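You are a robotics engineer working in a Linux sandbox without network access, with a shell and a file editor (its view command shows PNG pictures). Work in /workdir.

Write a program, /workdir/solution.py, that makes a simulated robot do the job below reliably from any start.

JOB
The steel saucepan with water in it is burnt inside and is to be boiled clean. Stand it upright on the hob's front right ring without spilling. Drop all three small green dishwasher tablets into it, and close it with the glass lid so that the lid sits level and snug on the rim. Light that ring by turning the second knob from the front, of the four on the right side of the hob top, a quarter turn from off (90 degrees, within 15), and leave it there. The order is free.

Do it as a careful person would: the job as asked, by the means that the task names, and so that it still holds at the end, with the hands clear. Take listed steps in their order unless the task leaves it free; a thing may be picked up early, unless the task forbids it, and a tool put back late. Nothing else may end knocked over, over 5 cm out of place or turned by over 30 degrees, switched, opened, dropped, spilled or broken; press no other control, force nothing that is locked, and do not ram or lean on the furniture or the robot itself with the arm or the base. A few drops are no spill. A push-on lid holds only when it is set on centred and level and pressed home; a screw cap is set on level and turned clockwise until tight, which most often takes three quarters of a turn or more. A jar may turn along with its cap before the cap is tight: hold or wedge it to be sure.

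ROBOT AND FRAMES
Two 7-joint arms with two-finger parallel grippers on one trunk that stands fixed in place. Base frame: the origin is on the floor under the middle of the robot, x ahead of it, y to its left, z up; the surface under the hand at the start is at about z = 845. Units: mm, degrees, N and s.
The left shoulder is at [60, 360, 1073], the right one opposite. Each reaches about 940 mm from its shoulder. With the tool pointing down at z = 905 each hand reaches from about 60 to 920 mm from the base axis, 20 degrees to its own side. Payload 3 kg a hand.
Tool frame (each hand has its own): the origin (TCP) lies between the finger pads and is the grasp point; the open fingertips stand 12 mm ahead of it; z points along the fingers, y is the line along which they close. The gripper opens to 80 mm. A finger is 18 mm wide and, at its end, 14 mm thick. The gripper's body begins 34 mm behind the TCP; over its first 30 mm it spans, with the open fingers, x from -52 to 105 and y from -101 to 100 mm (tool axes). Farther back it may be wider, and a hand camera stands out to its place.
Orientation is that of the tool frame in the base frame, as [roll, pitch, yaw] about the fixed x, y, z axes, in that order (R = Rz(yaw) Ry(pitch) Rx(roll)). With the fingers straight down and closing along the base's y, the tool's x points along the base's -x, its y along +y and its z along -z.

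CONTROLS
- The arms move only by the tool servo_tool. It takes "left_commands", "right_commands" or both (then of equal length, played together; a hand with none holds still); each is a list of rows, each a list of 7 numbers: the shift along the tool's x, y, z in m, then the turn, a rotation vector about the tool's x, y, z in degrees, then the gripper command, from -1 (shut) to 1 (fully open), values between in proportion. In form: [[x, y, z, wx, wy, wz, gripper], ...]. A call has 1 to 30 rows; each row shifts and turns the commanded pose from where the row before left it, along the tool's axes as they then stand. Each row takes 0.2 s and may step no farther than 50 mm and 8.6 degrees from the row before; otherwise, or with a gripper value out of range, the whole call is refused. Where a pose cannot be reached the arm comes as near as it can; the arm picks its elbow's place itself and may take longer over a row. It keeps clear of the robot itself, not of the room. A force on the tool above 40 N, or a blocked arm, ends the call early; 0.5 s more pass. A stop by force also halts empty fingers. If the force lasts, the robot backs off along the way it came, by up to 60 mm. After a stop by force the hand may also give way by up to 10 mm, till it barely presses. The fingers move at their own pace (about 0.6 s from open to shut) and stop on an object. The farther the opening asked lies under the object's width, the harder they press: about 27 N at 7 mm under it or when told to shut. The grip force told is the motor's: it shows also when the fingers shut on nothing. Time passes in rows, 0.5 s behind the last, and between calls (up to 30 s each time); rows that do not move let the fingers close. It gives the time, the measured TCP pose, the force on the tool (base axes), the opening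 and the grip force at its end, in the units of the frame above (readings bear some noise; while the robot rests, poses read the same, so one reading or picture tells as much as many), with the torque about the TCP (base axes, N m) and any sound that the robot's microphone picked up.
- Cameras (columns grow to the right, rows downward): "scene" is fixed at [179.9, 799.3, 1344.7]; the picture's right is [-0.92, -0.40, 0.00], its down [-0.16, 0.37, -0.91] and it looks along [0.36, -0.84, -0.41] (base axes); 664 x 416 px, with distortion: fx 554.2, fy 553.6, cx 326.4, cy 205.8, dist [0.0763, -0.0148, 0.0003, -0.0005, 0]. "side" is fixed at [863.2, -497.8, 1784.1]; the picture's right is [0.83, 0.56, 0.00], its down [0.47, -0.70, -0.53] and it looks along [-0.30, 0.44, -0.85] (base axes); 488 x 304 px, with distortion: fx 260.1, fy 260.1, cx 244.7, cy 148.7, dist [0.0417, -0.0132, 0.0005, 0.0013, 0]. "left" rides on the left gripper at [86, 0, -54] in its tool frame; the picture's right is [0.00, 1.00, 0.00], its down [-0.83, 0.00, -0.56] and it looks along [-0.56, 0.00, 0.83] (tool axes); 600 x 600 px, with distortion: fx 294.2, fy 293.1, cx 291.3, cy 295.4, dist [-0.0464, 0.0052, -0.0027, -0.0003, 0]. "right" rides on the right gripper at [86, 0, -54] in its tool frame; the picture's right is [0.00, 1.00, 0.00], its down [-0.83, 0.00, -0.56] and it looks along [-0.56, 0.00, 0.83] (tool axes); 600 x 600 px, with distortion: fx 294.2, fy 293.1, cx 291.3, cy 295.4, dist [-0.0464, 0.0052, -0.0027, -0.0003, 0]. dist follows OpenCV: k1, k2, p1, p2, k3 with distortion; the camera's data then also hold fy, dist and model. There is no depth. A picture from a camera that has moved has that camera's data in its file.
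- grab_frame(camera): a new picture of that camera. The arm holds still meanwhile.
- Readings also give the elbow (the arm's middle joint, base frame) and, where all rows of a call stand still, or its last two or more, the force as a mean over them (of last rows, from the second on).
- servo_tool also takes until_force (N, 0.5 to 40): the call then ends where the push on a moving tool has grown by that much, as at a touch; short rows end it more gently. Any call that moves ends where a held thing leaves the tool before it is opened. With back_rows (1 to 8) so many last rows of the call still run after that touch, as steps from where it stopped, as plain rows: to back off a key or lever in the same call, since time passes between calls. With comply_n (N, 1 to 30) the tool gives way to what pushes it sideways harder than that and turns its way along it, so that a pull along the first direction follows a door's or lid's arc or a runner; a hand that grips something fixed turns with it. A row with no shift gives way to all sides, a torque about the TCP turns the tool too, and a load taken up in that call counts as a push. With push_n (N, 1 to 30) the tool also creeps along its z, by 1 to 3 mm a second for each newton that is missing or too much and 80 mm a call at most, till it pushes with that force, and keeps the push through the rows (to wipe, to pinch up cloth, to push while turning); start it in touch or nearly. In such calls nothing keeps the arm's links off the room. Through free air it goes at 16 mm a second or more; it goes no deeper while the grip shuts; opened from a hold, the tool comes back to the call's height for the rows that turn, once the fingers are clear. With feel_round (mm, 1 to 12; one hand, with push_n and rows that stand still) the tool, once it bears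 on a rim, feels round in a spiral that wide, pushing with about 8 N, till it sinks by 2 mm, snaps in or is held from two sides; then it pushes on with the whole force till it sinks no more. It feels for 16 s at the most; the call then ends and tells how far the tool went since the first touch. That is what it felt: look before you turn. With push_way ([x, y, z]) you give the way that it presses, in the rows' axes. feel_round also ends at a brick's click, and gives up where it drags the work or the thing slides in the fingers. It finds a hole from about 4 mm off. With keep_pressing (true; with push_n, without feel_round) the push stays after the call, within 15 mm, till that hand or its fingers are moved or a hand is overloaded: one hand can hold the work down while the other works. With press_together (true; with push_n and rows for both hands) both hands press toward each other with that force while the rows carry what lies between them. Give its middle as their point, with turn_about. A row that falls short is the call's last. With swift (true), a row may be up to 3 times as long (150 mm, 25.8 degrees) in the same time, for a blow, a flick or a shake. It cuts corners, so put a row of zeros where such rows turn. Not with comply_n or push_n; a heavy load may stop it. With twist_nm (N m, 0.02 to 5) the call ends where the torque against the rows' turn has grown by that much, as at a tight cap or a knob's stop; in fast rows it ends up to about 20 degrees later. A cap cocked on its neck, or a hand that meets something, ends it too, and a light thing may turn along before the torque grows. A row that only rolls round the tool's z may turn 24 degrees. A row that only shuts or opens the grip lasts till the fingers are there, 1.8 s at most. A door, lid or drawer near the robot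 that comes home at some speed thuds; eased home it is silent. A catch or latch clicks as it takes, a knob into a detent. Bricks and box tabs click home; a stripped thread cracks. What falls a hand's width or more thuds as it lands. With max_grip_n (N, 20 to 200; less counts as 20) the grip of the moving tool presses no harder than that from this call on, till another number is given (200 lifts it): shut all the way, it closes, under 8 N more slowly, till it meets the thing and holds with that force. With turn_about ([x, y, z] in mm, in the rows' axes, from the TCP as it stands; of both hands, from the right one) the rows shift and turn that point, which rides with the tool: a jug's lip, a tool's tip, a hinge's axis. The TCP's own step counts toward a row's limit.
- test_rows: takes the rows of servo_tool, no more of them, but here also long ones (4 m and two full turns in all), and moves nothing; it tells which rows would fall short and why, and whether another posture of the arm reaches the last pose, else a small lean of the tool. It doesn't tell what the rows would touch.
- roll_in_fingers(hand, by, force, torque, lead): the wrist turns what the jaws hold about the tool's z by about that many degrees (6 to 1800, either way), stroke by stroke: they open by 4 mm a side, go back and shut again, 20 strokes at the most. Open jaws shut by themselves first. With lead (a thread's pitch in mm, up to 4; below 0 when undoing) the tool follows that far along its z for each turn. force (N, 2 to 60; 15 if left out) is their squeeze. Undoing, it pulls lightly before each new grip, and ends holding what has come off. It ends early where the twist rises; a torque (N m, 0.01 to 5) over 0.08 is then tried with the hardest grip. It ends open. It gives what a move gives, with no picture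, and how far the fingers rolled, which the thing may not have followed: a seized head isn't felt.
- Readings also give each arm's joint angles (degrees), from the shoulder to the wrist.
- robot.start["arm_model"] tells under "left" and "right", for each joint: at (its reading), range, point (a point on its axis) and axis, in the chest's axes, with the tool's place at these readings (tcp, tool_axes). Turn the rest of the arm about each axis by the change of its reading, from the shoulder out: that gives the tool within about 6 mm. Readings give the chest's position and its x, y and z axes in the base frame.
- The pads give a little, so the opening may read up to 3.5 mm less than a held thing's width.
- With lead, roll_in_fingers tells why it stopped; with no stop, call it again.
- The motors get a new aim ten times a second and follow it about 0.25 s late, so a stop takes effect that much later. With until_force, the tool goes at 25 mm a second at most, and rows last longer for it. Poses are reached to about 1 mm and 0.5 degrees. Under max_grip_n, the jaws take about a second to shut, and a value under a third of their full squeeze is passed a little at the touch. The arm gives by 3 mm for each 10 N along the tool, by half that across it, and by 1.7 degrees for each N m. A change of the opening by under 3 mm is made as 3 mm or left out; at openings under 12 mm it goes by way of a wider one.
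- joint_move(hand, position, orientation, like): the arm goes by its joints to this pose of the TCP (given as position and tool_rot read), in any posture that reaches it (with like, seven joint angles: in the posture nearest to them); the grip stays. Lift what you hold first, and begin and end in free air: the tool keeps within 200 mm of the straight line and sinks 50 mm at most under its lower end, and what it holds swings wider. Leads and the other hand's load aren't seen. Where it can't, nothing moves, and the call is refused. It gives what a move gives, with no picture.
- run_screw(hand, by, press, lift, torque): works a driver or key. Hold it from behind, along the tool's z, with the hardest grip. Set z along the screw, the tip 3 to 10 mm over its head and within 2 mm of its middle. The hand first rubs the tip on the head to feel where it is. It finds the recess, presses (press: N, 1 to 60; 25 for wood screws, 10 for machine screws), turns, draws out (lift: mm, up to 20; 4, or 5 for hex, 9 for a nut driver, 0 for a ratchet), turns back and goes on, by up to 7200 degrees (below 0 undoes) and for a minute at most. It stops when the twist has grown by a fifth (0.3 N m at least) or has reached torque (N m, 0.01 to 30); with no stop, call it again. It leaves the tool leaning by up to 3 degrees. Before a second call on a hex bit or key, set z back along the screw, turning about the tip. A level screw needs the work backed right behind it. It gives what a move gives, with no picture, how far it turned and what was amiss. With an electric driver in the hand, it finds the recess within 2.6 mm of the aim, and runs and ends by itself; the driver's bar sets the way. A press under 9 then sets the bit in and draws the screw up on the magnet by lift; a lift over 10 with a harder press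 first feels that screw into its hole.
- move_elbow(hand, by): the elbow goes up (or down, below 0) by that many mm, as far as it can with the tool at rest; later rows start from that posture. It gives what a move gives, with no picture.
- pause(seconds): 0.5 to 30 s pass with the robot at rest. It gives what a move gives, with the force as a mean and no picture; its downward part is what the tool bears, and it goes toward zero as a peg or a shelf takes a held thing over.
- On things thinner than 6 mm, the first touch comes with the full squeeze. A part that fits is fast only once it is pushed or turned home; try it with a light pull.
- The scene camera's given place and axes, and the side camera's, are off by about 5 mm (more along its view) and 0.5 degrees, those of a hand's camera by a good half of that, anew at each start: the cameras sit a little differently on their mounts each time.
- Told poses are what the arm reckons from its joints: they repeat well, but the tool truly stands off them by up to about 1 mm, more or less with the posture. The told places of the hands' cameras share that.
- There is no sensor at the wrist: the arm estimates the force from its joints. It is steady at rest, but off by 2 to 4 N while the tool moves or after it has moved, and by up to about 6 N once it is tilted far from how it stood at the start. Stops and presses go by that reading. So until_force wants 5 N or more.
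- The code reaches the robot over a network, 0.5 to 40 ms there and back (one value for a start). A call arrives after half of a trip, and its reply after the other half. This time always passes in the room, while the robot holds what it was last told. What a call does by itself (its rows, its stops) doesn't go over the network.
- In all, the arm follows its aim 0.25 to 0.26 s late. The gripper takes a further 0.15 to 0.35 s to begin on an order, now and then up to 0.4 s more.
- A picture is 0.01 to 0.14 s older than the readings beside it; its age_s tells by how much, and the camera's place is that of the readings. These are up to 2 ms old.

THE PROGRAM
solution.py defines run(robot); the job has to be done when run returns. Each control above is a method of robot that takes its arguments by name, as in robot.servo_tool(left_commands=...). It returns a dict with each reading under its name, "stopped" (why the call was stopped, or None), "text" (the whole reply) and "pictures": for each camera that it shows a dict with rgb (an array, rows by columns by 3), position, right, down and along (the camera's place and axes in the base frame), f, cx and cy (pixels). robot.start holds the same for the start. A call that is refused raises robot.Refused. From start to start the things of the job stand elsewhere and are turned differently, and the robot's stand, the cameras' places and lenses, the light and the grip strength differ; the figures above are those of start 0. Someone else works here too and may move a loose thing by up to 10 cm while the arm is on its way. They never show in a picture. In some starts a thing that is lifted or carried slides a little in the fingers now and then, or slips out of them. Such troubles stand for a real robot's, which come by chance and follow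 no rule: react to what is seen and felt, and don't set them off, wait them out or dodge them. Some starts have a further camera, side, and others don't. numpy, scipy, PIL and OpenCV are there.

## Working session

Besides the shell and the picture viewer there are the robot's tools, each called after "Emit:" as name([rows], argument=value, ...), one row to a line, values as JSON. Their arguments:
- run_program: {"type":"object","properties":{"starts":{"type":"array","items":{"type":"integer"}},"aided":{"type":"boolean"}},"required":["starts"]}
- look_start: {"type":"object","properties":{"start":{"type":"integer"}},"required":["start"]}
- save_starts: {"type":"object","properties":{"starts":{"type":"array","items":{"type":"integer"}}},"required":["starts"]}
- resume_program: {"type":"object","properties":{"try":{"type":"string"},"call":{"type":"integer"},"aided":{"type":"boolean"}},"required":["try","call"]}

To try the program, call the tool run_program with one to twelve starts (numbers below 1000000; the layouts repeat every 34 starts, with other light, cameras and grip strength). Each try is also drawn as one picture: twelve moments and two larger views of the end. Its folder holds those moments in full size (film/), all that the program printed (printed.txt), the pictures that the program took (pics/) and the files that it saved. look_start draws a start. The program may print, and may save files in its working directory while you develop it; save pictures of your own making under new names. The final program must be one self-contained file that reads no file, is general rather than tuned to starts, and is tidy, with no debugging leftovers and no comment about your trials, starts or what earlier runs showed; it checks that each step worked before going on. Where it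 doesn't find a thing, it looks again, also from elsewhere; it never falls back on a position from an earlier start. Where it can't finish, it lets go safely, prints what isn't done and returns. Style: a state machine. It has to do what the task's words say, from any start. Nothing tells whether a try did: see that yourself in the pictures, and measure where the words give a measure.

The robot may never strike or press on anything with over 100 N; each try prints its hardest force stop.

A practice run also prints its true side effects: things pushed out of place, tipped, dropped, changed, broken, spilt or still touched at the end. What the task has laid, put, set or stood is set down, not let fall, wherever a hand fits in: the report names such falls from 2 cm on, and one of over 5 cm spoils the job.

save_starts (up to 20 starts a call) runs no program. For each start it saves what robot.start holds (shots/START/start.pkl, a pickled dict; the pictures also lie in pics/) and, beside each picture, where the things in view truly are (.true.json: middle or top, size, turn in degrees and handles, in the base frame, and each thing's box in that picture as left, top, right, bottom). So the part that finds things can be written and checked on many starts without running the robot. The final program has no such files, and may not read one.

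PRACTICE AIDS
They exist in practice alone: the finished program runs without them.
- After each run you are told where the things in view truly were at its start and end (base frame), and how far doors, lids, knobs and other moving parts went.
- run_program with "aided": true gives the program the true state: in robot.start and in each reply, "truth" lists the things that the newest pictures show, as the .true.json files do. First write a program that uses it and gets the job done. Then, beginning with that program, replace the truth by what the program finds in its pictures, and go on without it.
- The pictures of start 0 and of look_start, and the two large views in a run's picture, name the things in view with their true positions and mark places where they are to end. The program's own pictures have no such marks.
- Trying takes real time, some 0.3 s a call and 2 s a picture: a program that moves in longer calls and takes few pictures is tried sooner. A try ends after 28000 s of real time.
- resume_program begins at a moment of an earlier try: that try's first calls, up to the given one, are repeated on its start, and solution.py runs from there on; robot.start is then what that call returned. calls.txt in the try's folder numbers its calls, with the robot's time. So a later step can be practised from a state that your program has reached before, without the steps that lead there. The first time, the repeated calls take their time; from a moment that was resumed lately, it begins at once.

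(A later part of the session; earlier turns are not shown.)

```bash
cd /workdir/dev; cat p1_head.py p2_view.py
```

```text
"""Boil the saucepan clean: tablets in, ring lit, pan on the ring, lid on.

All places come from the two hand cameras. Lengths are mm, angles degrees, and
heights in the constants are above the worktop.
"""
import itertools
from collections import Counter
from dataclasses import dataclass, replace

import cv2
import numpy as np
from scipy import ndimage
from scipy.optimize import least_squares
from scipy.signal import fftconvolve
from scipy.spatial.transform import Rotation

WORKTOP = 845.0

PAN_R, PAN_WALL_R, PAN_H = 88.7, 81.5, 93.0
HANDLE_END, HANDLE_H = 265.0, 85.0
TABLET_W, TABLET_L, TABLET_H = 26.0, 36.0, 14.0
TABLET_GRIP = 24.0, 15.0            # the fingers' gap on a tablet, whichever side it lies on: middle and spread
LID_R, GLASS_R, LID_KNOB_R = 89.5, 78.3, 20.0
LID_GRIP = 43.0                     # the lid knob's middle above the lid's steel band
LID_REST = 32.0                     # that band while the lid lies on its trivet
LID_SEAT = 5.0                      # that band above the rim while the lid is on
BURNER_R, BURNER_H, SUPPORT_H = 36.0, 35.0, 48.0
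BURNER_ASIDE = 173.0                # from the foremost knob to the front right burner
KNOB_R, KNOB_BASE_H, KNOB_TOP_H, KNOB_PITCH = 19.5, 20.0, 33.0, 80.5

UP = np.array([0.0, 0.0, 1.0])


class Trouble(Exception):
    """A step did not go as it should."""


def unit(angle):
    """Horizontal unit vector(s) at this angle from the base's x."""
    a = np.radians(angle)
    return np.stack([np.cos(a), np.sin(a), np.zeros_like(a)], -1)


def bearing(vector):
    return np.degrees(np.arctan2(vector[..., 1], vector[..., 0]))


def wrap(angle, period=360.0):
    return (angle + period / 2) % period - period / 2


def spin(vector, angle):
    return Rotation.from_euler("z", angle, degrees=True).apply(vector)


def tilt(normal):
    return np.degrees(np.arctan2(np.hypot(normal[0], normal[1]), normal[2]))


def at_height(point, z):
    return np.array([point[0], point[1], z], float)


def gap_xy(a, b):
    return np.hypot(a[..., 0] - b[..., 0], a[..., 1] - b[..., 1])


# ---------------------------------------------------------------- pictures

class Camera:
    """What is learnt about a hand camera: its mounting error and its colour cast."""

    def __init__(self):
        self.error = np.zeros(6)    # shift (mm) and turn (degrees) in its own axes
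        self.white = np.ones(3, np.float32)


class View:
    """One picture of a hand camera, with the geometry to measure in it."""

    def __init__(self, picture, camera, finger_gap):
        self.camera = camera
        self.raw = np.asarray(picture["rgb"], np.float32) + 4
        self.told_position = np.asarray(picture["position"], float)
        self.told_axes = np.array([picture[k] for k in ("right", "down", "along")], float).T
        self.focal = np.array([picture["f"], picture.get("fy", picture["f"])])
        self.centre = np.array([picture["cx"], picture["cy"]])
        self.dist = np.asarray(picture.get("dist", np.zeros(5)), float)
        rows, cols = np.indices(self.raw.shape[:2])
        x, y = (cols - self.centre[0]) / self.focal[0], (rows - self.centre[1]) / self.focal[1]
        between_fingers = (abs(x) < finger_gap / 200 - 0.06) & (y < 0.68)
        self.clear = ((y < 0.25) | between_fingers).astype(np.float32)

    @property
    def rgb(self):
        return self.raw / self.camera.white

    @property
    def position(self):
        return self.told_position + self.told_axes @ self.camera.error[:3]

    @property
    def axes(self):
        return self.told_axes @ Rotation.from_rotvec(self.camera.error[3:], degrees=True).as_matrix()

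    def project(self, points):
        local = (np.asarray(points, float) - self.position) @ self.axes
        depth = np.maximum(local[..., 2], 1e-3)
        x, y = np.clip(local[..., 0] / depth, -2, 2), np.clip(local[..., 1] / depth, -2, 2)
        k1, k2, p1, p2, k3 = self.dist
        r = x * x + y * y
        s = 1 + r * (k1 + r * (k2 + r * k3))
        bent = np.stack([x * s + 2 * p1 * x * y + p2 * (r + 2 * x * x),
                         y * s + p1 * (r + 2 * y * y) + 2 * p2 * x * y], -1)
        return self.centre + self.focal * bent

    def rays(self, pixels):
        bent = (np.asarray(pixels, float).reshape(-1, 1, 2) - self.centre) / self.focal
        flat = cv2.undistortPoints(bent, np.eye(3), self.dist).reshape(-1, 2)
        return np.c_[flat, np.ones(len(flat))] @ self.axes.T

    def on_level(self, pixels, z):
        rays = self.rays(pixels)
        return self.position + rays * ((z - self.position[2]) / rays[:, 2])[:, None]

    def sample(self, points):
        """Colours at a 2-D array of points, and where the picture shows them."""
        pixels = self.project(points).astype(np.float32)
        colours = cv2.remap(self.rgb, pixels, None, cv2.INTER_LINEAR, borderMode=cv2.BORDER_REPLICATE)
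        return colours, cv2.remap(self.clear, pixels, None, cv2.INTER_LINEAR) > 0.99


class Grid:
    """A level raster over a part of the base frame; rows run along x."""

    def __init__(self, low, high, step):
        self.low, self.step = np.array(low[:2], float), step
        axes = [np.arange(low[k], high[k], step) for k in (0, 1)]
        self.xy = np.stack(np.meshgrid(*axes, indexing="ij"), -1)
        self.shape = self.xy.shape[:2]

    @classmethod
    def around(cls, point, reach, step):
        return cls(np.asarray(point[:2]) - reach, np.asarray(point[:2]) + reach, step)

    def points(self, z):
        return np.dstack([self.xy, np.full(self.shape, z)])

    def read(self, image, points):
        cells = np.rint((points[..., :2] - self.low) / self.step).astype(int)
        cells = np.clip(cells, 0, np.array(self.shape) - 1)
        return image[cells[..., 0], cells[..., 1]]

    def best(self, score, z):
        cell = np.unravel_index(np.argmax(score), self.shape)
        return at_height(self.xy[cell], z), score[cell]

    def peaks(self, score, z, count):
        cells = np.argwhere((score == ndimage.maximum_filter(score, 3)) & (score > 0))
        return [at_height(self.xy[tuple(cell)], z) for cell in cells[np.argsort(-score[tuple(cells.T)])[:count]]]


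def woodiness(rgb):
    """1 on the orange worktop, 0 on grey, green and black things."""
    red, green, blue = np.moveaxis(np.log(rgb + 4), -1, 0)
    return np.clip((red - blue - 0.3) / 0.35, 0, 1) * np.clip((red - green - 0.05) / 0.12, 0, 1)


def greenness(rgb):
    red, green, blue = np.moveaxis(np.log(rgb), -1, 0)
    return np.minimum(green - red + 0.04, (green - blue) * 0.6)


def edge_directions(rgb, seen):
    """Edges as complex numbers: twice their normal's angle, 1 long where they are distinct."""
    tone = cv2.GaussianBlur(np.log(rgb + 10), (0, 0), 0.8)
    gx, gy = np.gradient(tone, axis=(0, 1))
    field = ((gx + 1j * gy) ** 2).sum(-1) / ((gx ** 2 + gy ** 2).sum(-1) + 0.012)
    return field * ndimage.binary_erosion(seen, iterations=2)


def ring_kernel(inner, outer, step):
    """Mean over an annulus, and the doubled radial direction in it."""
    n = int(outer / step) + 2
    offsets = (np.arange(-n, n + 1)[:, None] + 1j * np.arange(-n, n + 1)) * step
    weight = np.clip(np.minimum(abs(offsets) - inner, outer - abs(offsets)) / step + 0.5, 0, 1)
    return weight / weight.sum(), np.exp(2j * np.angle(offsets))


def ring_mean(image, grid, inner, outer):
    return fftconvolve(image, ring_kernel(inner, outer, grid.step)[0], "same")


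def circle_score(view, grid, z, radius):
    """For each cell: the share of a circle round it that runs along edges."""
    weight, radial = ring_kernel(radius - grid.step, radius + grid.step, grid.step)
    return fftconvolve(edge_directions(*view.sample(grid.points(z))), weight * radial.conj(), "same").real


def disc_score(view, grid, z, radius):
    """For each cell: how well a black disc on a lighter ground fits there."""
    rgb, seen = view.sample(grid.points(z))
    dark = np.clip((0.6 - rgb.mean(-1) / np.median(view.rgb.mean(-1))) / 0.25, 0, 1) * seen
    disc = ring_mean(dark, grid, -1, radius - 3) - ring_mean(dark, grid, radius + 4, radius + 16)
    return np.maximum(disc, 0) * (ring_mean(seen, grid, -1, radius + 6) > 0.98)


def edge_points(view, centre, radius, reach, normal=UP):
    """Pixels of the sharpest edge within `reach` of a circle, and their share of all looked for."""
    first = np.cross([0, 1, 0], normal)
    first /= np.linalg.norm(first)
    turn = np.linspace(0, 2 * np.pi, 120, endpoint=False)[:, None]
    spokes = np.cos(turn) * first + np.sin(turn) * np.cross(normal, first)
    radii = radius + np.arange(-reach - 1, reach + 1.01, 0.2)
    rgb, seen = view.sample(centre + spokes[:, None] * radii[:, None])
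    tone = ndimage.gaussian_filter(np.log(rgb + 10), (0.6, 2, 0), order=(0, 1, 0), mode=("wrap", "nearest", "nearest"))
    slope = np.linalg.norm(tone, axis=-1) / 0.2
    peak = slope.argmax(1)
    good = seen.all(1) & (peak > 2) & (peak < len(radii) - 3) & (slope.max(1) > 0.05)
    return view.project(centre + spokes[good] * radii[peak[good], None]), good.mean()


def fit_circle(view, centre, radius):
    """Refine a level circle in one view: (centre, radius, share of it that lies on an edge)."""
    centre = np.array(centre, float)
    for reach in (2.5, 1.5, 1.0):
        pixels, share = edge_points(view, centre, radius, reach)
        if share < 0.25:
            return centre, radius, 0.0
        points = view.on_level(pixels, centre[2])
        fit = least_squares(lambda q: gap_xy(points, q) - q[2], [*centre[:2], radius], loss="cauchy", f_scale=0.4)
        centre[:2], radius = fit.x[:2], fit.x[2]
    return centre, radius, share * np.mean(abs(fit.fun) < 0.9)


def fit_band(view, centre, guess, radii):
    """Refine flat circles of known radii round one centre in space: (centre, normal, share on edges)."""
    def normal(q):
        return np.r_[q[3:], 1] / np.linalg.norm(np.r_[q[3:], 1])

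    def misfit(q, rays, radius):
        depth = (q[:3] - view.position) @ normal(q) / (rays @ normal(q))
        return np.linalg.norm(view.position + rays * depth[:, None] - q[:3], axis=1) - radius

    pose = np.r_[centre, guess[:2] / guess[2]]
    for reach in (4, 3, 2, 1.5, 1):
        pixels, shares = zip(*(edge_points(view, pose[:3], radius, reach, normal(pose)) for radius in radii))
        if min(shares) < 0.2:
            return pose[:3], normal(pose), 0.0
        edges = view.rays(np.vstack(pixels)), np.repeat(radii, [len(found) for found in pixels])
        fit = least_squares(misfit, pose, args=edges, loss="cauchy", f_scale=0.4, x_scale=[1, 1, 1, 0.01, 0.01])
        pose = fit.x
    return pose[:3], normal(pose), np.mean(shares) * np.mean(abs(fit.fun) < 0.9)


def match_grain(first, second, grid, z):
    """Pixel pairs where two views show the same piece of wood grain."""
    half, play = 16, 8
    plans, wood = [], True
    for view in (first, second):
        rgb, seen = view.sample(grid.points(z))
        tone = np.log(rgb[..., 1])
        plans.append(cv2.GaussianBlur(tone, (0, 0), 0.8) - cv2.GaussianBlur(tone, (0, 0), 3))
        wood = wood & seen & (woodiness(cv2.blur(rgb, (3, 3))) > 0.7)
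    wood = ndimage.minimum_filter(wood, 2 * half + 6, mode="constant")
    here, there = [], []
    for row, col in np.argwhere(wood[::14, ::14]) * 14:
        top, left, size = row - half - play, col - half - play, 2 * (half + play) + 1
        window = plans[1][max(top, 0):top + size, max(left, 0):left + size]
        if window.shape != (size, size):
            continue
        patch = plans[0][row - half:row + half + 1, col - half:col + half + 1]
        match = cv2.matchTemplate(window, patch, cv2.TM_CCOEFF_NORMED)
        i, j = np.unravel_index(match.argmax(), match.shape)
        if match[i, j] < 0.55 or not (0 < i < 2 * play and 0 < j < 2 * play):
            continue
        local = match[i - 1:i + 2, j - 1:j + 2]
        slope = np.array([local[2, 1] - local[0, 1], local[1, 2] - local[1, 0]]) / 2
        mixed = (local[2, 2] + local[0, 0] - local[0, 2] - local[2, 0]) / 4
        bend = np.array([[local[2, 1] + local[0, 1] - 2 * local[1, 1], mixed],
                         [mixed, local[1, 2] + local[1, 0] - 2 * local[1, 1]]])
        fine = -np.linalg.lstsq(bend, slope, rcond=None)[0]
        if abs(fine).max() < 1:
            here.append(at_height(grid.xy[row, col], z))
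            there.append(at_height(grid.xy[row, col] + (fine + [i - play, j - play]) * grid.step, z))
    return (first.project(here), second.project(there)) if here else None


def calibrate(views, cameras, z):
    """Find the cameras' mounting errors from the grain of the worktop, at height z, seen twice."""
    grid = Grid((250, -800), (900, 350), 1.25)
    pairs = [(a, b, match_grain(a, b, grid, z)) for a, b in itertools.combinations(views, 2)]
    pairs = [pair for pair in pairs if pair[2] is not None]
    mounting = np.tile([2, 2, 3, 0.25, 0.25, 0.25], len(cameras))
    spread = np.r_[mounting, np.tile([0.4, 0.4, 0.4], len(views))]

    def misfit(values):
        for camera, error in zip(cameras, values[:len(mounting)].reshape(-1, 6)):
            camera.error = error
        arm_error = dict(zip(views, values[len(mounting):].reshape(-1, 3)))
        misses = [(a.on_level(pa, z - arm_error[a][2]) + arm_error[a] - b.on_level(pb, z - arm_error[b][2]) - arm_error[b])
                  / np.sqrt(len(pa) + 10) * 12 for a, b, (pa, pb) in pairs]
        softened = [np.arcsinh(2 * miss[:, :2].ravel()) / 2 for miss in misses]
        return np.concatenate(softened + [values / spread])

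    misfit(least_squares(misfit, np.zeros(len(spread)), x_scale=spread, max_nfev=25).x)
```

```bash
cd /workdir/dev; cat p3_find.py
```

```text
# ------------------------------------------------------------ finding things

@dataclass
class Pan:
    rim: np.ndarray                 # the middle of the rim
    yaw: float                      # the way the handle points

    def on_handle(self, distance):
        return self.rim + distance * unit(self.yaw) + (HANDLE_H - PAN_H) * UP

    def handle_gap(self, points):
        along = np.clip((points[..., :2] - self.rim[:2]) @ unit(self.yaw)[:2], 0, HANDLE_END)
        return gap_xy(points, self.rim + along[..., None] * unit(self.yaw))

    def hides(self, view, points):
        """Which of these points lie behind the pan or its handle in the view."""
        def ray_at(z):
            share = (z - points[..., 2:]) / (view.position[2] - points[..., 2:])
            return points + share * (view.position - points)
        body = [gap_xy(ray_at(self.rim[2] - depth), self.rim) < PAN_R + 6 for depth in (0, 30, 60, PAN_H)]
        return np.any(body, axis=0) | (self.handle_gap(ray_at(self.rim[2] - 6)) < 20)


@dataclass(eq=False)
class Tablet:
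    top: np.ndarray
    yaw: float                      # the way its long side runs


@dataclass
class Hob:
    ring: np.ndarray                # the front right ring, on top of the pan support
    knobs: np.ndarray               # the tops of the four knobs, from the front
    yaw: float                      # the way from its front to its back


def find_hob(views, z0):
    """A row of four round knobs with a black burner cap beside the foremost, or None."""
    grid = Grid((350, -150), (1050, 650), 1.5)
    knobs = ndimage.maximum_filter(np.max([circle_score(v, grid, z0 + KNOB_BASE_H, KNOB_R) for v in views], 0), 3)
    caps = {view: disc_score(view, grid, z0 + BURNER_H, BURNER_R) for view in views}
    any_cap = ndimage.maximum_filter(np.max(list(caps.values()), 0), 9)
    rows = []
    for yaw in np.arange(-8.0, 8.1, 1.0):
        steps, aside = np.outer(np.arange(4) * KNOB_PITCH, unit(yaw)), BURNER_ASIDE * unit(yaw + 90)
        row = np.mean([grid.read(knobs, grid.xy + step[:2]) for step in steps], 0)
        first, score = grid.best(row * grid.read(any_cap, grid.xy + aside[:2]), z0 + KNOB_TOP_H)
        rows.append((score, Hob(at_height(first + aside, z0 + SUPPORT_H), first + steps, yaw)))
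    score, hob = max(rows, key=lambda row: row[0])
    near = gap_xy(grid.xy, hob.ring) < 15
    cap, plain = grid.best(np.max([caps[v] - gap_xy(v.position, hob.ring) / 1000 for v in views], 0) * near, hob.ring[2])
    return replace(hob, ring=(hob.ring + cap) / 2) if score > 0.15 and plain > 0.3 else None


def read_knob(view, top):
    """A hob knob seen from above: (middle of its top, the way its mark points), or None."""
    base = top + (KNOB_BASE_H - KNOB_TOP_H) * UP
    grid = Grid.around(top, 36, 0.5)
    centre, score = grid.best(circle_score(view, grid, base[2], KNOB_R) * (gap_xy(grid.xy, top) < 10), base[2])
    centre, radius, share = fit_circle(view, centre, KNOB_R)
    if share < 0.3 or abs(radius - KNOB_R) > 2:
        return None
    centre[2] = top[2]
    rgb, _ = view.sample(grid.points(top[2]))
    tone = cv2.GaussianBlur(np.log(rgb.mean(-1)), (0, 0), 1)
    out = gap_xy(grid.xy, centre)
    gx, gy = np.gradient(tone)
    bar = np.degrees(np.angle(-((gx + 1j * gy) ** 2)[out < 13].sum())) / 2
    mark, depth = grid.best((ndimage.median_filter(tone, 15) - tone) * (out > 8) * (out < 16.5), top[2])
    aside = wrap(bearing(mark - centre) - bar, 180)
    if depth < 0.25 or abs(aside) > 25:
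        return None
    return centre, bearing(mark - centre) - aside


def find_handle(view, rim, expected=None):
    """The way the handle points from this rim, and how plainly it shows."""
    yaws = np.arange(0, 360, 0.5) if expected is None else expected + np.arange(-30, 30, 0.5)
    along = np.linspace(112, 240, 33)
    half = np.interp(along, [112, 150, 240], [8.5, 9.5, 12.5])
    axis = rim + (HANDLE_H - PAN_H + 2) * UP + unit(yaws)[:, None] * along[:, None]

    def strip(offset):
        return view.sample(axis + unit(yaws + 90)[:, None] * offset[:, None])

    middle, seen = strip(0 * half)
    sides = []
    for side in (1, -1):
        inner, (outer, seen_outer) = strip(side * (half - 2.5))[0], strip(side * (half + 3))
        step = np.linalg.norm(np.log(inner + 10) - np.log(outer + 10), axis=-1)
        sides.append((np.clip(step / 0.6, 0, 1) * (1 - woodiness(inner)) * (1 - woodiness(middle))
                      * (0.5 + 0.5 * woodiness(outer)) * seen * seen_outer).mean(1))
    score = ndimage.gaussian_filter1d(np.sqrt(sides[0] * sides[1]), 1, mode="wrap")
    return wrap(yaws[score.argmax()]), score.max()


def find_rim(view, near, reach, share=0.58):
    """The middle of the pan's rim within `reach` of a guess, if this share of it shows, or None."""
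    grid = Grid.around(near, reach + PAN_R + 10, 1.5)
    hollow = 1 - ring_mean(woodiness(view.sample(grid.points(near[2]))[0]), grid, 45, 80)
    score = circle_score(view, grid, near[2], PAN_R) * hollow * (gap_xy(grid.xy, near) < reach)
    fits = [fit_circle(view, guess, PAN_R) for guess in grid.peaks(score, near[2], 8)]
    fits = [fit for fit in fits if abs(fit[1] - PAN_R) < 3 and fit[2] > share]
    return max(fits, key=lambda fit: fit[2] - 0.05 * abs(fit[1] - PAN_R))[0] if fits else None


def find_pan(views, ring, z0):
    """The best of all steel rims of the pan's size with a long handle, on the worktop or the hob, or None."""
    places = (Grid((200, -850), (950, 200), 2.5), z0 + PAN_H), (Grid.around(ring, 220, 2.5), ring[2] + PAN_H)
    found = []
    for view, (grid, z) in itertools.product(views, places):
        rgb, seen = view.sample(grid.points(z))
        hollow = ring_mean((1 - woodiness(rgb)) * seen, grid, 45, 80)
        rim, score = grid.best(circle_score(view, grid, z, PAN_R) * hollow, z)
        yaw, plain = max((find_handle(v, rim) for v in views), key=lambda handle: handle[1])
        found.append((score * plain, Pan(rim, yaw)))
    score, pan = max(found, key=lambda candidate: candidate[0])
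    return pan if score > 0.18 else None


def find_lid(views, near, reach):
    """A black knob over the middle of a steel circle: the place under it at the level of `near`, or None."""
    grid = Grid.around(near, reach + LID_R + 10, 2.0)
    found = []
    for view in views:
        band = ndimage.maximum_filter(circle_score(view, grid, near[2], LID_R), 9)
        knob = disc_score(view, grid, near[2] + LID_GRIP, LID_KNOB_R)
        found.append(grid.best(knob * (band + 0.1) * (gap_xy(grid.xy, near) < reach), near[2]))
    lid, score = max(found, key=lambda candidate: candidate[1])
    return lid if score > 0.15 else None


def find_band(view, knob, loosely=False):
    """The lid's steel band under a knob at about this place: (middle, normal), or None."""
    stages = [[(1, 0, 0), (3, 3, 0), (0, 0, 0.05)], [(0, 8, 0.05), (0, 2, 0.14), (0, 2, 0.25)]]
    if loosely:
        stages.append(itertools.product([0], (-28, -19, -10, 8, 15, 22), (0.02, 0.14)))
    fits = []
    for stage in stages:
        for (aside, lower, slope), way in itertools.product(stage, unit(np.arange(0.0, 360.0, 60.0))):
            normal = (UP + slope * way) / np.hypot(1, slope)
            fits.append(fit_band(view, knob + aside * way - lower * UP - LID_GRIP * normal, normal, (GLASS_R, LID_R)))
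        band, normal, share = max(fits, key=lambda fit: fit[2] + 0.035 * (tilt(fit[1]) < 1.5))
        if share > (0.62 if loosely else 0.45):
            break
    return (band, normal) if share > 0.3 else None


def wood_cells(view, grid, z):
    """Cells about as red and as bright as most of the wood in the picture."""
    def tones(rgb):
        return np.log(rgb[..., 0] / rgb[..., 1]), np.log(rgb[..., 1])
    picture = cv2.GaussianBlur(view.rgb, (0, 0), 1.2)
    usual = np.median(tones(picture[woodiness(picture) > 0.7]), axis=1)
    rgb, seen = view.sample(grid.points(z))
    red, light = tones(cv2.GaussianBlur(rgb, (0, 0), 0.5))
    return seen & (red > usual[0] - 0.18) & (light > usual[1] - 1.15)


def green_cells(view, grid, z):
    rgb, seen = view.sample(grid.points(z))
    rgb = cv2.GaussianBlur(rgb, (0, 0), 1 / grid.step)
    green = (greenness(rgb) > 0.06) & (rgb[..., 1] > 0.5 * np.median(view.rgb[..., 1]))
    return ndimage.binary_opening(green & seen, iterations=round(3 / grid.step))


def count_in_pan(view, pan):
    """How many tablets' worth of green lies on the bottom of the pan."""
    grid = Grid.around(pan.rim, PAN_WALL_R, 1.0)
    green = green_cells(view, grid, pan.rim[2] - PAN_H + TABLET_H + 4)
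    return round(np.sum(green & (gap_xy(grid.xy, pan.rim) < PAN_WALL_R - 4)) / (TABLET_W * TABLET_L))


def find_tablets(view, grid, z):
    """Green blocks of a tablet's size whose tops lie at about this height."""
    labels, count = ndimage.label(green_cells(view, grid, z))
    tablets = []
    for label in range(1, count + 1):
        points = grid.xy[labels == label].astype(np.float32)
        middle, (a, b), angle = cv2.minAreaRect(points)
        a, b = a + grid.step, b + grid.step
        if 11 < min(a, b) < 40 and 22 < max(a, b) < 50 and len(points) * grid.step ** 2 > 0.7 * a * b:
            tablets.append(Tablet(at_height(middle, z), angle if a > b else angle + 90))
    return tablets
```

```bash
cd /workdir/dev; cat p4_arms.py p5_plan.py
```

```text
# -------------------------------------------------------------------- arms

@dataclass
class Pose:
    """A hand pointing down, its camera behind it as seen along `yaw`; `lean` tips the fingers forward."""
    position: np.ndarray
    yaw: float
    lean: float = 0.0
    roll: float = 0.0

    @classmethod
    def of(cls, position, axes):
        yaw, pitch, roll = Rotation.from_matrix(axes * [-1, 1, -1]).as_euler("ZYX", degrees=True)
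        return cls(np.array(position, float), yaw, -pitch, roll)

    @classmethod
    def looking_at(cls, target, yaw, height, lean):
        """Has the target in the clear part of the picture; a lean of -20 sees it from straight above."""
        camera = target + height * (UP - np.tan(np.radians(lean + 20)) * unit(yaw))
        return cls(camera - cls(camera, yaw, lean).axes @ [86, 0, -54], yaw, lean)

    @property
    def axes(self):
        return Rotation.from_euler("ZYX", [self.yaw, -self.lean, self.roll], degrees=True).as_matrix() * [-1, 1, -1]

    def raised(self, by):
        return replace(self, position=self.position + by * UP)

    def no_lower_than(self, z):
        return self.raised(max(z - self.position[2], 0))


class Hand:
    """One arm with its gripper and camera."""

    def __init__(self, arms, side):
        self.arms, self.side = arms, side
        self.sign = 1 if side == "left" else -1
        self.shoulder = np.array(arms.reading["chest position"]) + [60, 360 * self.sign, 0]
        self.axes = self.measured_axes      # as commanded: the rows of a move count from these
        self.opening = 80.0
        self.took_from = None               # the pose in which it took what it holds
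        self.camera = Camera()
        patches = [[(x, side * y, -18) for x in (8, 9, 10)] for side in (-1, 1) for y in (50, 52, 54)]
        view = View(arms.reading["pictures"][side], self.camera, 0)
        grey = np.median(view.sample(self.pose.position + np.array(patches) @ self.axes.T)[0], axis=(0, 1))
        self.camera.white = grey / grey.mean()

    @property
    def measured_axes(self):
        return Rotation.from_euler("xyz", self.arms.reading[self.side + "_tool_rot"], degrees=True).as_matrix()

    @property
    def pose(self):
        return Pose.of(self.arms.reading[self.side + "_position"], self.axes)

    @property
    def gap(self):
        return self.arms.reading[self.side + "_finger_gap"]

    def wrist(self, pose):
        """The way of the fingers, the wrist's place from the shoulder and its twist from mid-range."""
        fingers = np.sin(np.radians(pose.lean)) * unit(pose.yaw) - np.cos(np.radians(pose.lean)) * UP
        place = pose.position - 207 * fingers - self.shoulder
        return fingers, place, wrap(pose.yaw - bearing(place) + 45 * self.sign)

    def turn(self, start, goal):
        """The change of yaw between two poses that stays within the wrist's range."""
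        (_, here, twist_here), (_, there, twist_there) = self.wrist(start), self.wrist(goal)
        return twist_there + bearing(there) - twist_here - bearing(here)

    def reaches(self, pose, spare=0.0):
        fingers, place, twist = self.wrist(pose)
        along = (place * fingers).sum(-1)
        stretch = np.hypot(along, np.linalg.norm(np.cross(place, fingers), axis=-1) - 88)
        return ((stretch < 695 - spare) & (abs(twist) < 150) & (gap_xy(place, UP) > 290 + spare)
                & (place[..., 0] > 215))

    def move(self, *poses, **options):
        return self.arms.move({self: poses}, **options)

    def travel(self, pose):
        """Go to a pose above everything that stands on the worktop."""
        cruise = self.arms.cruise
        self.move(self.pose.no_lower_than(cruise), pose.no_lower_than(cruise), pose)

    def set_fingers(self, opening):
        self.opening = opening
        self.arms.send({self: [[0, 0, 0, 0, 0, 0, opening / 40 - 1]]})

    def lower(self, pose):
        """Come down gently, feeling for anything in the way."""
        self.move(pose, step=10, touch=7)
        if self.pose.position[2] > pose.position[2] + 4:
            raise Trouble(f"the {self.side} hand met something on its way down")

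    def straddle(self, pose, opening):
        """Bring the open fingers down on either side of a thing."""
        self.opening = opening
        self.travel(pose.raised(45))
        self.lower(pose)

    def close_on(self, name, width, slack=5.0):
        self.set_fingers(0)
        self.check_grip(name, width, slack)

    def check_grip(self, name, width, slack=5.0):
        if abs(self.gap - width) > slack:
            raise Trouble(f"the {self.side} hand does not hold the {name}: its fingers are {self.gap:.0f} mm apart")

    def let_go(self, play=20.0):
        self.took_from = None
        self.set_fingers(min(self.gap + play, 80))

    def look(self):
        picture = self.arms.robot.grab_frame(camera=self.side)["pictures"][self.side]
        return View(picture, self.camera, self.gap if self.opening else 0)

    def look_at(self, target, yaw, height, lean=-10.0):
        """Take a picture from above a target, with the reachable yaw nearest to the given one."""
        poses = [Pose.looking_at(target, yaw + turn, height, lean) for turn in sorted(range(-165, 181, 15), key=abs)]
        pose = next((pose for pose in poses if self.reaches(pose)), None)
        if pose is None:
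            raise Trouble(f"the {self.side} hand cannot look at {target.round()}")
        if self.took_from is None:
            self.opening = 80.0
        self.travel(pose)
        return self.look()

    def park(self):
        """Wait high up on the arm's own side."""
        pose = Pose(self.shoulder + [380, 190 * self.sign, 100], 0.0)
        if gap_xy(self.pose.position, pose.position) > 10:
            self.travel(pose)


class Arms:
    """Both hands, and the latest readings of the robot."""

    def __init__(self, robot):
        self.robot, self.reading = robot, robot.start
        self.cruise = WORKTOP + 150         # from this height on a hand clears the pan and its neighbours
        self.left, self.right = self.hands = Hand(self, "left"), Hand(self, "right")

    def other(self, hand):
        return self.left if hand is self.right else self.right

    def send(self, rows, **options):
        commands = {hand.side + "_commands": np.array(rows[hand], float).tolist() for hand in rows}
        try:
            self.reading = self.robot.servo_tool(**commands, **options)
        except self.robot.Refused as refusal:
            raise Trouble(f"a move was refused: {refusal}") from refusal
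        return self.reading["stopped"]

    @staticmethod
    def glide(hands, starts, goals, step):
        """The poses on the way; two hands move as one rigid body."""
        changes = [np.array([hand.turn(a, b), b.lean - a.lean, b.roll - a.roll])
                   for hand, a, b in zip(hands, starts, goals)]
        length = max(max(np.linalg.norm(b.position - a.position), 6 * np.linalg.norm(change))
                     for a, b, change in zip(starts, goals, changes))
        here, there = (np.mean([pose.position for pose in poses], axis=0) for poses in (starts, goals))
        for t in np.linspace(0, 1, int(np.ceil((length - 0.1) / step)) + 1)[1:]:
            arms = [(1 - t) * spin(a.position - here, t * change[0]) + t * spin(b.position - there, (t - 1) * change[0])
                    for a, b, change in zip(starts, goals, changes)]
            yield [Pose(here + t * (there - here) + arm, *([a.yaw, a.lean, a.roll] + t * change))
                   for a, arm, change in zip(starts, arms, changes)]

    def move(self, paths, step=46.0, touch=None):
        """Take the hands through their poses, `step` mm a row. True if a touch of `touch` N ended it."""
        hands = list(paths)
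        stages = [[hand.pose for hand in hands]]
        for goals in zip(*paths.values()):
            stages += self.glide(hands, stages[-1], goals, step)
        rows = {hand: [[*(a.axes.T @ (b.position - a.position) / 1000),
                        *Rotation.from_matrix(a.axes.T @ b.axes).as_rotvec(degrees=True), hand.opening / 40 - 1]
                       for a, b in zip(poses, poses[1:])] for hand, poses in zip(hands, zip(*stages))}
        options = {"until_force": touch} if touch else {}
        stopped = None
        for first in range(0, len(stages) - 1, 30):
            stopped = stopped or self.send({hand: rows[hand][first:first + 30] for hand in hands}, **options)
        for hand, goal in zip(hands, stages[-1]):
            astray = Rotation.from_matrix(goal.axes.T @ hand.measured_axes).magnitude() > np.radians(2)
            hand.axes = hand.measured_axes if astray else goal.axes
        if stopped and not touch:
            raise Trouble(stopped)
        for hand, goal in zip(hands, stages[-1]):
            if not stopped and np.linalg.norm(hand.pose.position - goal.position) > 8:
                raise Trouble(f"the {hand.side} hand fell short of {goal.position.round()}")
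        return bool(stopped)

    def set_down(self, poses, lift):
        """Bring what the hands hold to `lift` above these poses and lower it until it bears."""
        self.move({hand: [hand.pose.no_lower_than(pose.position[2] + lift), pose.raised(lift), pose.raised(25)]
                   for hand, pose in poses.items()}, step=16)
        return self.move({hand: [pose.raised(-10)] for hand, pose in poses.items()}, step=4, touch=6)


# ---------------------------------------------------------------- planning

class Scene:
    """The things of the job, and a map of the worktop round them."""

    def __init__(self, z, hob, pan, lid, trivet):
        self.z, self.hob, self.pan, self.lid, self.trivet = z, hob, pan, lid, trivet
        self.tablets = []
        self.grid = Grid((130, -900), (1000, 520), 2.5)
        self.bare = np.zeros(self.grid.shape, bool)
        self.steepness = np.zeros(self.grid.shape)

    @property
    def pan_on_hob(self):
        return self.pan.rim[2] > self.z + PAN_H + SUPPORT_H / 2

    def add_view(self, view):
        """Each cell of the map is taken from the view that sees it most steeply, a newer one first."""
        points = self.grid.points(self.z)
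        seen, hidden = view.sample(points)[1], self.pan.hides(view, points)
        steepness = (view.position[2] - self.z) / np.linalg.norm(points - view.position, axis=-1)
        newer = seen & ~hidden & (steepness > self.steepness - 0.04)
        tablets = ndimage.binary_dilation(green_cells(view, self.grid, self.z), iterations=4)
        self.bare[newer] = (wood_cells(view, self.grid, self.z) | tablets)[newer]
        self.steepness[newer] = steepness[newer]
        beside_pan = gap_xy(points, self.pan.rim) < PAN_R + 20
        self.bare |= beside_pan & hidden & (self.steepness == 0)

    def add_tablets(self, views, near, reach):
        """Enter the tablets outside the pan, each as the steepest view shows it; returns those seen."""
        grid = Grid.around(near, reach + 30, 1.0)
        sightings = [(gap_xy(tablet.top, view.position), tablet) for view in views
                     for tablet in find_tablets(view, grid, self.z + TABLET_H)
                     if gap_xy(tablet.top, near) < reach and not self.pan.hides(view, tablet.top)]
        found = []
        for _, tablet in sorted(sightings, key=lambda sighting: sighting[0]):
            if all(gap_xy(tablet.top, other.top) > 25 for other in found):
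                found.append(tablet)
        self.tablets = found + [old for old in self.tablets if all(gap_xy(old.top, t.top) > 25 for t in found)]
        return found

    def floor(self):
        """The cells in front of the worktop's edge."""
        top = ndimage.binary_opening(self.bare, iterations=3)
        return ndimage.binary_dilation(~np.maximum.accumulate(top, axis=0), iterations=4)

    def heights(self, lid=True, skip=None):
        """How high things stand over each cell; what is not known counts as tall."""
        xy, hob = self.grid.xy, self.hob
        back, left = ((xy - hob.ring[:2]) @ unit(hob.yaw + turn)[:2] for turn in (0, 90))
        clutter = ndimage.binary_opening(~self.bare & ~self.floor(), np.ones((2, 2)))
        clutter &= (gap_xy(xy, self.pan.rim) > PAN_R + 8) & (self.pan.handle_gap(xy) > 20)
        bulky = ndimage.binary_dilation(ndimage.binary_opening(clutter, iterations=3), iterations=12)
        layers = [clutter * np.select([left > -250, gap_xy(xy, self.trivet) < 160, bulky], [12, 22, 250], 12),
                  ((back > -120) & (left > -112)) * SUPPORT_H]
        layers += [(gap_xy(xy, knob) < KNOB_R + 2) * KNOB_TOP_H for knob in hob.knobs]
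        layers += [(gap_xy(xy, t.top) < 20) * TABLET_H for t in self.tablets if t is not skip]
        if lid:
            dome = np.interp(gap_xy(xy, self.lid), [LID_KNOB_R, LID_KNOB_R + 3, LID_R], [48, 24, 0])
            layers.append((gap_xy(xy, self.lid) < LID_R + 2) * (dome + self.lid[2] - self.z))
        return np.max(layers, axis=0)

    def clearance(self, near, **left_out):
        """A function that tells how far a hand in a pose near this place stays from everything."""
        local, levels = Grid.around(near, 220, 4.0), np.arange(2, 260, 4.0)
        heights = self.grid.read(ndimage.maximum_filter(self.heights(**left_out), 2), local.xy)
        pan = (gap_xy(local.xy, self.pan.rim) < PAN_R + 2) | (self.pan.handle_gap(local.xy) < 14)
        heights = np.maximum(heights, pan * (self.pan.rim[2] - self.z + 4))
        room = ndimage.distance_transform_edt(heights[..., None] < levels, sampling=4.0) - 2

        def measure(pose, opening):
            cells = (pose.position + hand_outline(opening) @ pose.axes.T - [*local.low, self.z + 2]) / 4
            return ndimage.map_coordinates(room, cells.T, order=1, mode="nearest").min()
        return measure


def hand_outline(opening):
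    """Points on the outside of the fingers, the gripper's body and the camera, in the tool's axes."""
    fingers = [(x, side * (opening / 2 + y), z) for x in (-9, 0, 9) for side in (-1, 1)
               for y, z in ((0, 12), (14, 12), (18, -4), (24, -20))]
    body = itertools.product(np.linspace(-52, 52, 7), np.linspace(-101, 101, 13), (-34, -60, -90, -120))
    camera = itertools.product((70, 88, 105), (-30, -10, 10, 30), (-34, -70))
    return np.array([*fingers, *body, *camera], float)


@dataclass
class Grasp:
    hand: Hand
    pose: Pose
    opening: float


def drop_poses(pan, count):
    """Over a place in the pan of its own for each tablet, the fingers opening along the wall."""
    way = pan.yaw + 120 * count
    return [Pose(pan.rim + 36 * unit(way) - 18 * UP, way + turn) for turn in (0, 180)]


def plan_tablet_grasp(scene, hands, tablet, count):
    """The plainest grasp with room round it, by a hand that also reaches the pan, or None."""
    room = scene.clearance(tablet.top, skip=tablet)
    options = []
    for turn, skew, lean in itertools.product((0, 90, 180, 270), (0, -12, 12), (0, -12, 12, -22, 20, -30)):
        width, length = (TABLET_L, TABLET_W) if turn % 180 else (TABLET_W, TABLET_L)
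        middle = Pose(at_height(tablet.top, scene.z + 15 + abs(lean) / 12), tablet.yaw + turn + skew, lean)
        for hand in hands:
            if not (hand.reaches(middle) and hand.reaches(middle.raised(150))
                    and any(hand.reaches(drop.raised(70)) for drop in drop_poses(scene.pan, count))):
                continue
            for play, shift in itertools.product((20, 11), (0, -length / 6, length / 6)):
                pose = replace(middle, position=middle.position + shift * unit(middle.yaw))
                opening = width + play + length * np.sin(np.radians(abs(skew)))
                spare = room(pose, opening)
                awkward = width / 5 + abs(lean) / 6 + abs(skew) / 3 + abs(shift) / 2 + abs(hand.wrist(pose)[2]) / 100
                if spare > 1.5:
                    options.append((5 * np.log(min(spare, 15)) + play / 4 - awkward, Grasp(hand, pose, opening)))
    return max(options, key=lambda option: option[0])[1] if options else None


def plan_lid_grasp(scene, hand):
    room = scene.clearance(scene.lid, lid=False)
    poses = [Pose(scene.lid + LID_GRIP * UP, yaw, lean) for yaw in range(-180, 180, 15) for lean in (0, 8, 15)]
    poses = [pose for pose in poses if hand.reaches(pose, 10) and hand.reaches(pose.raised(150)) and room(pose, 70) > 5]
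    if not poses:
        raise Trouble("no hand fits round the lid's knob")
    return max(poses, key=lambda pose: min(room(pose, 70), 25) - pose.lean - abs(hand.wrist(pose)[2]) / 20)


def lifting_grips(arms, pan):
    """One hand alone cannot keep the pan level: the right takes the handle, the left the rim opposite."""
    return {arms.left: Pose(pan.rim - 81 * unit(pan.yaw) - 16 * UP, pan.yaw + 90, 20.0),
            arms.right: Pose(pan.on_handle(190) - 2 * UP, pan.yaw + 180)}


def can_lift(arms, pan, spare=0.0):
    fit = abs(wrap(pan.yaw + 105)) < 45 - spare / 2
    for hand, grip in lifting_grips(arms, pan).items():
        fit = fit & hand.reaches(grip, spare) & hand.reaches(grip.raised(100), spare)
    return fit


def sliding_grip(pan, turn):
    return Pose(pan.on_handle(140) - 2 * UP, pan.yaw + turn)


def plan_slide(scene, arms):
    """The places of the pan on its cheapest way over the bare worktop to where both hands reach it."""
    shifts = np.arange(-20, 21) * 15.0
    x, y, turn = np.meshgrid(shifts, shifts, np.arange(36) * 10.0, indexing="ij")
    pans, cell = Pan(scene.pan.rim + np.stack([x, y, 0 * x], -1), scene.pan.yaw + turn), (20, 20, 0)
    grid, heights = scene.grid, scene.heights()
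    for_foot = ndimage.distance_transform_edt((heights == 0) & ~scene.floor(), sampling=grid.step)
    for_handle = ndimage.distance_transform_edt(heights < 50, sampling=grid.step)
    room = np.min([grid.read(for_foot, pans.rim) - PAN_WALL_R]
                  + [grid.read(for_handle, pans.on_handle(u)) - 16 for u in range(105, 266, 20)], axis=0)
    usable = (room > min(room[cell], 10) - 3) & (x > shifts[0]) & (y > shifts[0])
    usable &= arms.right.reaches(sliding_grip(pans, 0)) | arms.right.reaches(sliding_grip(pans, 180))
    toll = np.where(usable, (np.clip(40 - room, 0, None) / 12) ** 2, 1e6)
    crowding = sum(np.clip(PAN_R + 110 - gap_xy(pans.rim, tablet.top), 0, None) for tablet in scene.tablets)
    ends = cost = np.where(can_lift(arms, pans, 25), 4 * toll + crowding, 1e6)
    strides = np.linalg.norm(np.indices((3, 3, 3)) - 1, axis=0)
    for _ in range(60):
        cost = np.minimum(cost, ndimage.grey_erosion(cost, structure=-strides, mode="wrap") + toll)
    if cost[cell] >= 1e6:
        raise Trouble("there is no free way to slide the pan within reach of both hands")
    way = [scene.pan]
    strides[1, 1, 1] = 1e6
    while cost[cell] < ends[cell]:
        around = [(index + np.arange(-1, 2)) % size for index, size in zip(cell, cost.shape)]
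        best = np.unravel_index(np.argmin(cost[np.ix_(*around)] + strides), strides.shape)
        cell = tuple(indices[k] for indices, k in zip(around, best))
        way.append(Pan(pans.rim[cell], pans.yaw[cell]))
    return way


def longest_stroke(hand, way):
    """The hand's poses along as much of the way as its wrist allows in one grip."""
    def stroke(turn):
        poses = []
        for pan in way:
            pose = sliding_grip(pan, turn)
            if not hand.reaches(pose) or (poses and abs(hand.turn(poses[-1], pose)) > 30):
                break
            poses.append(pose)
        return poses
    return max(stroke(180), stroke(0), key=len)
```

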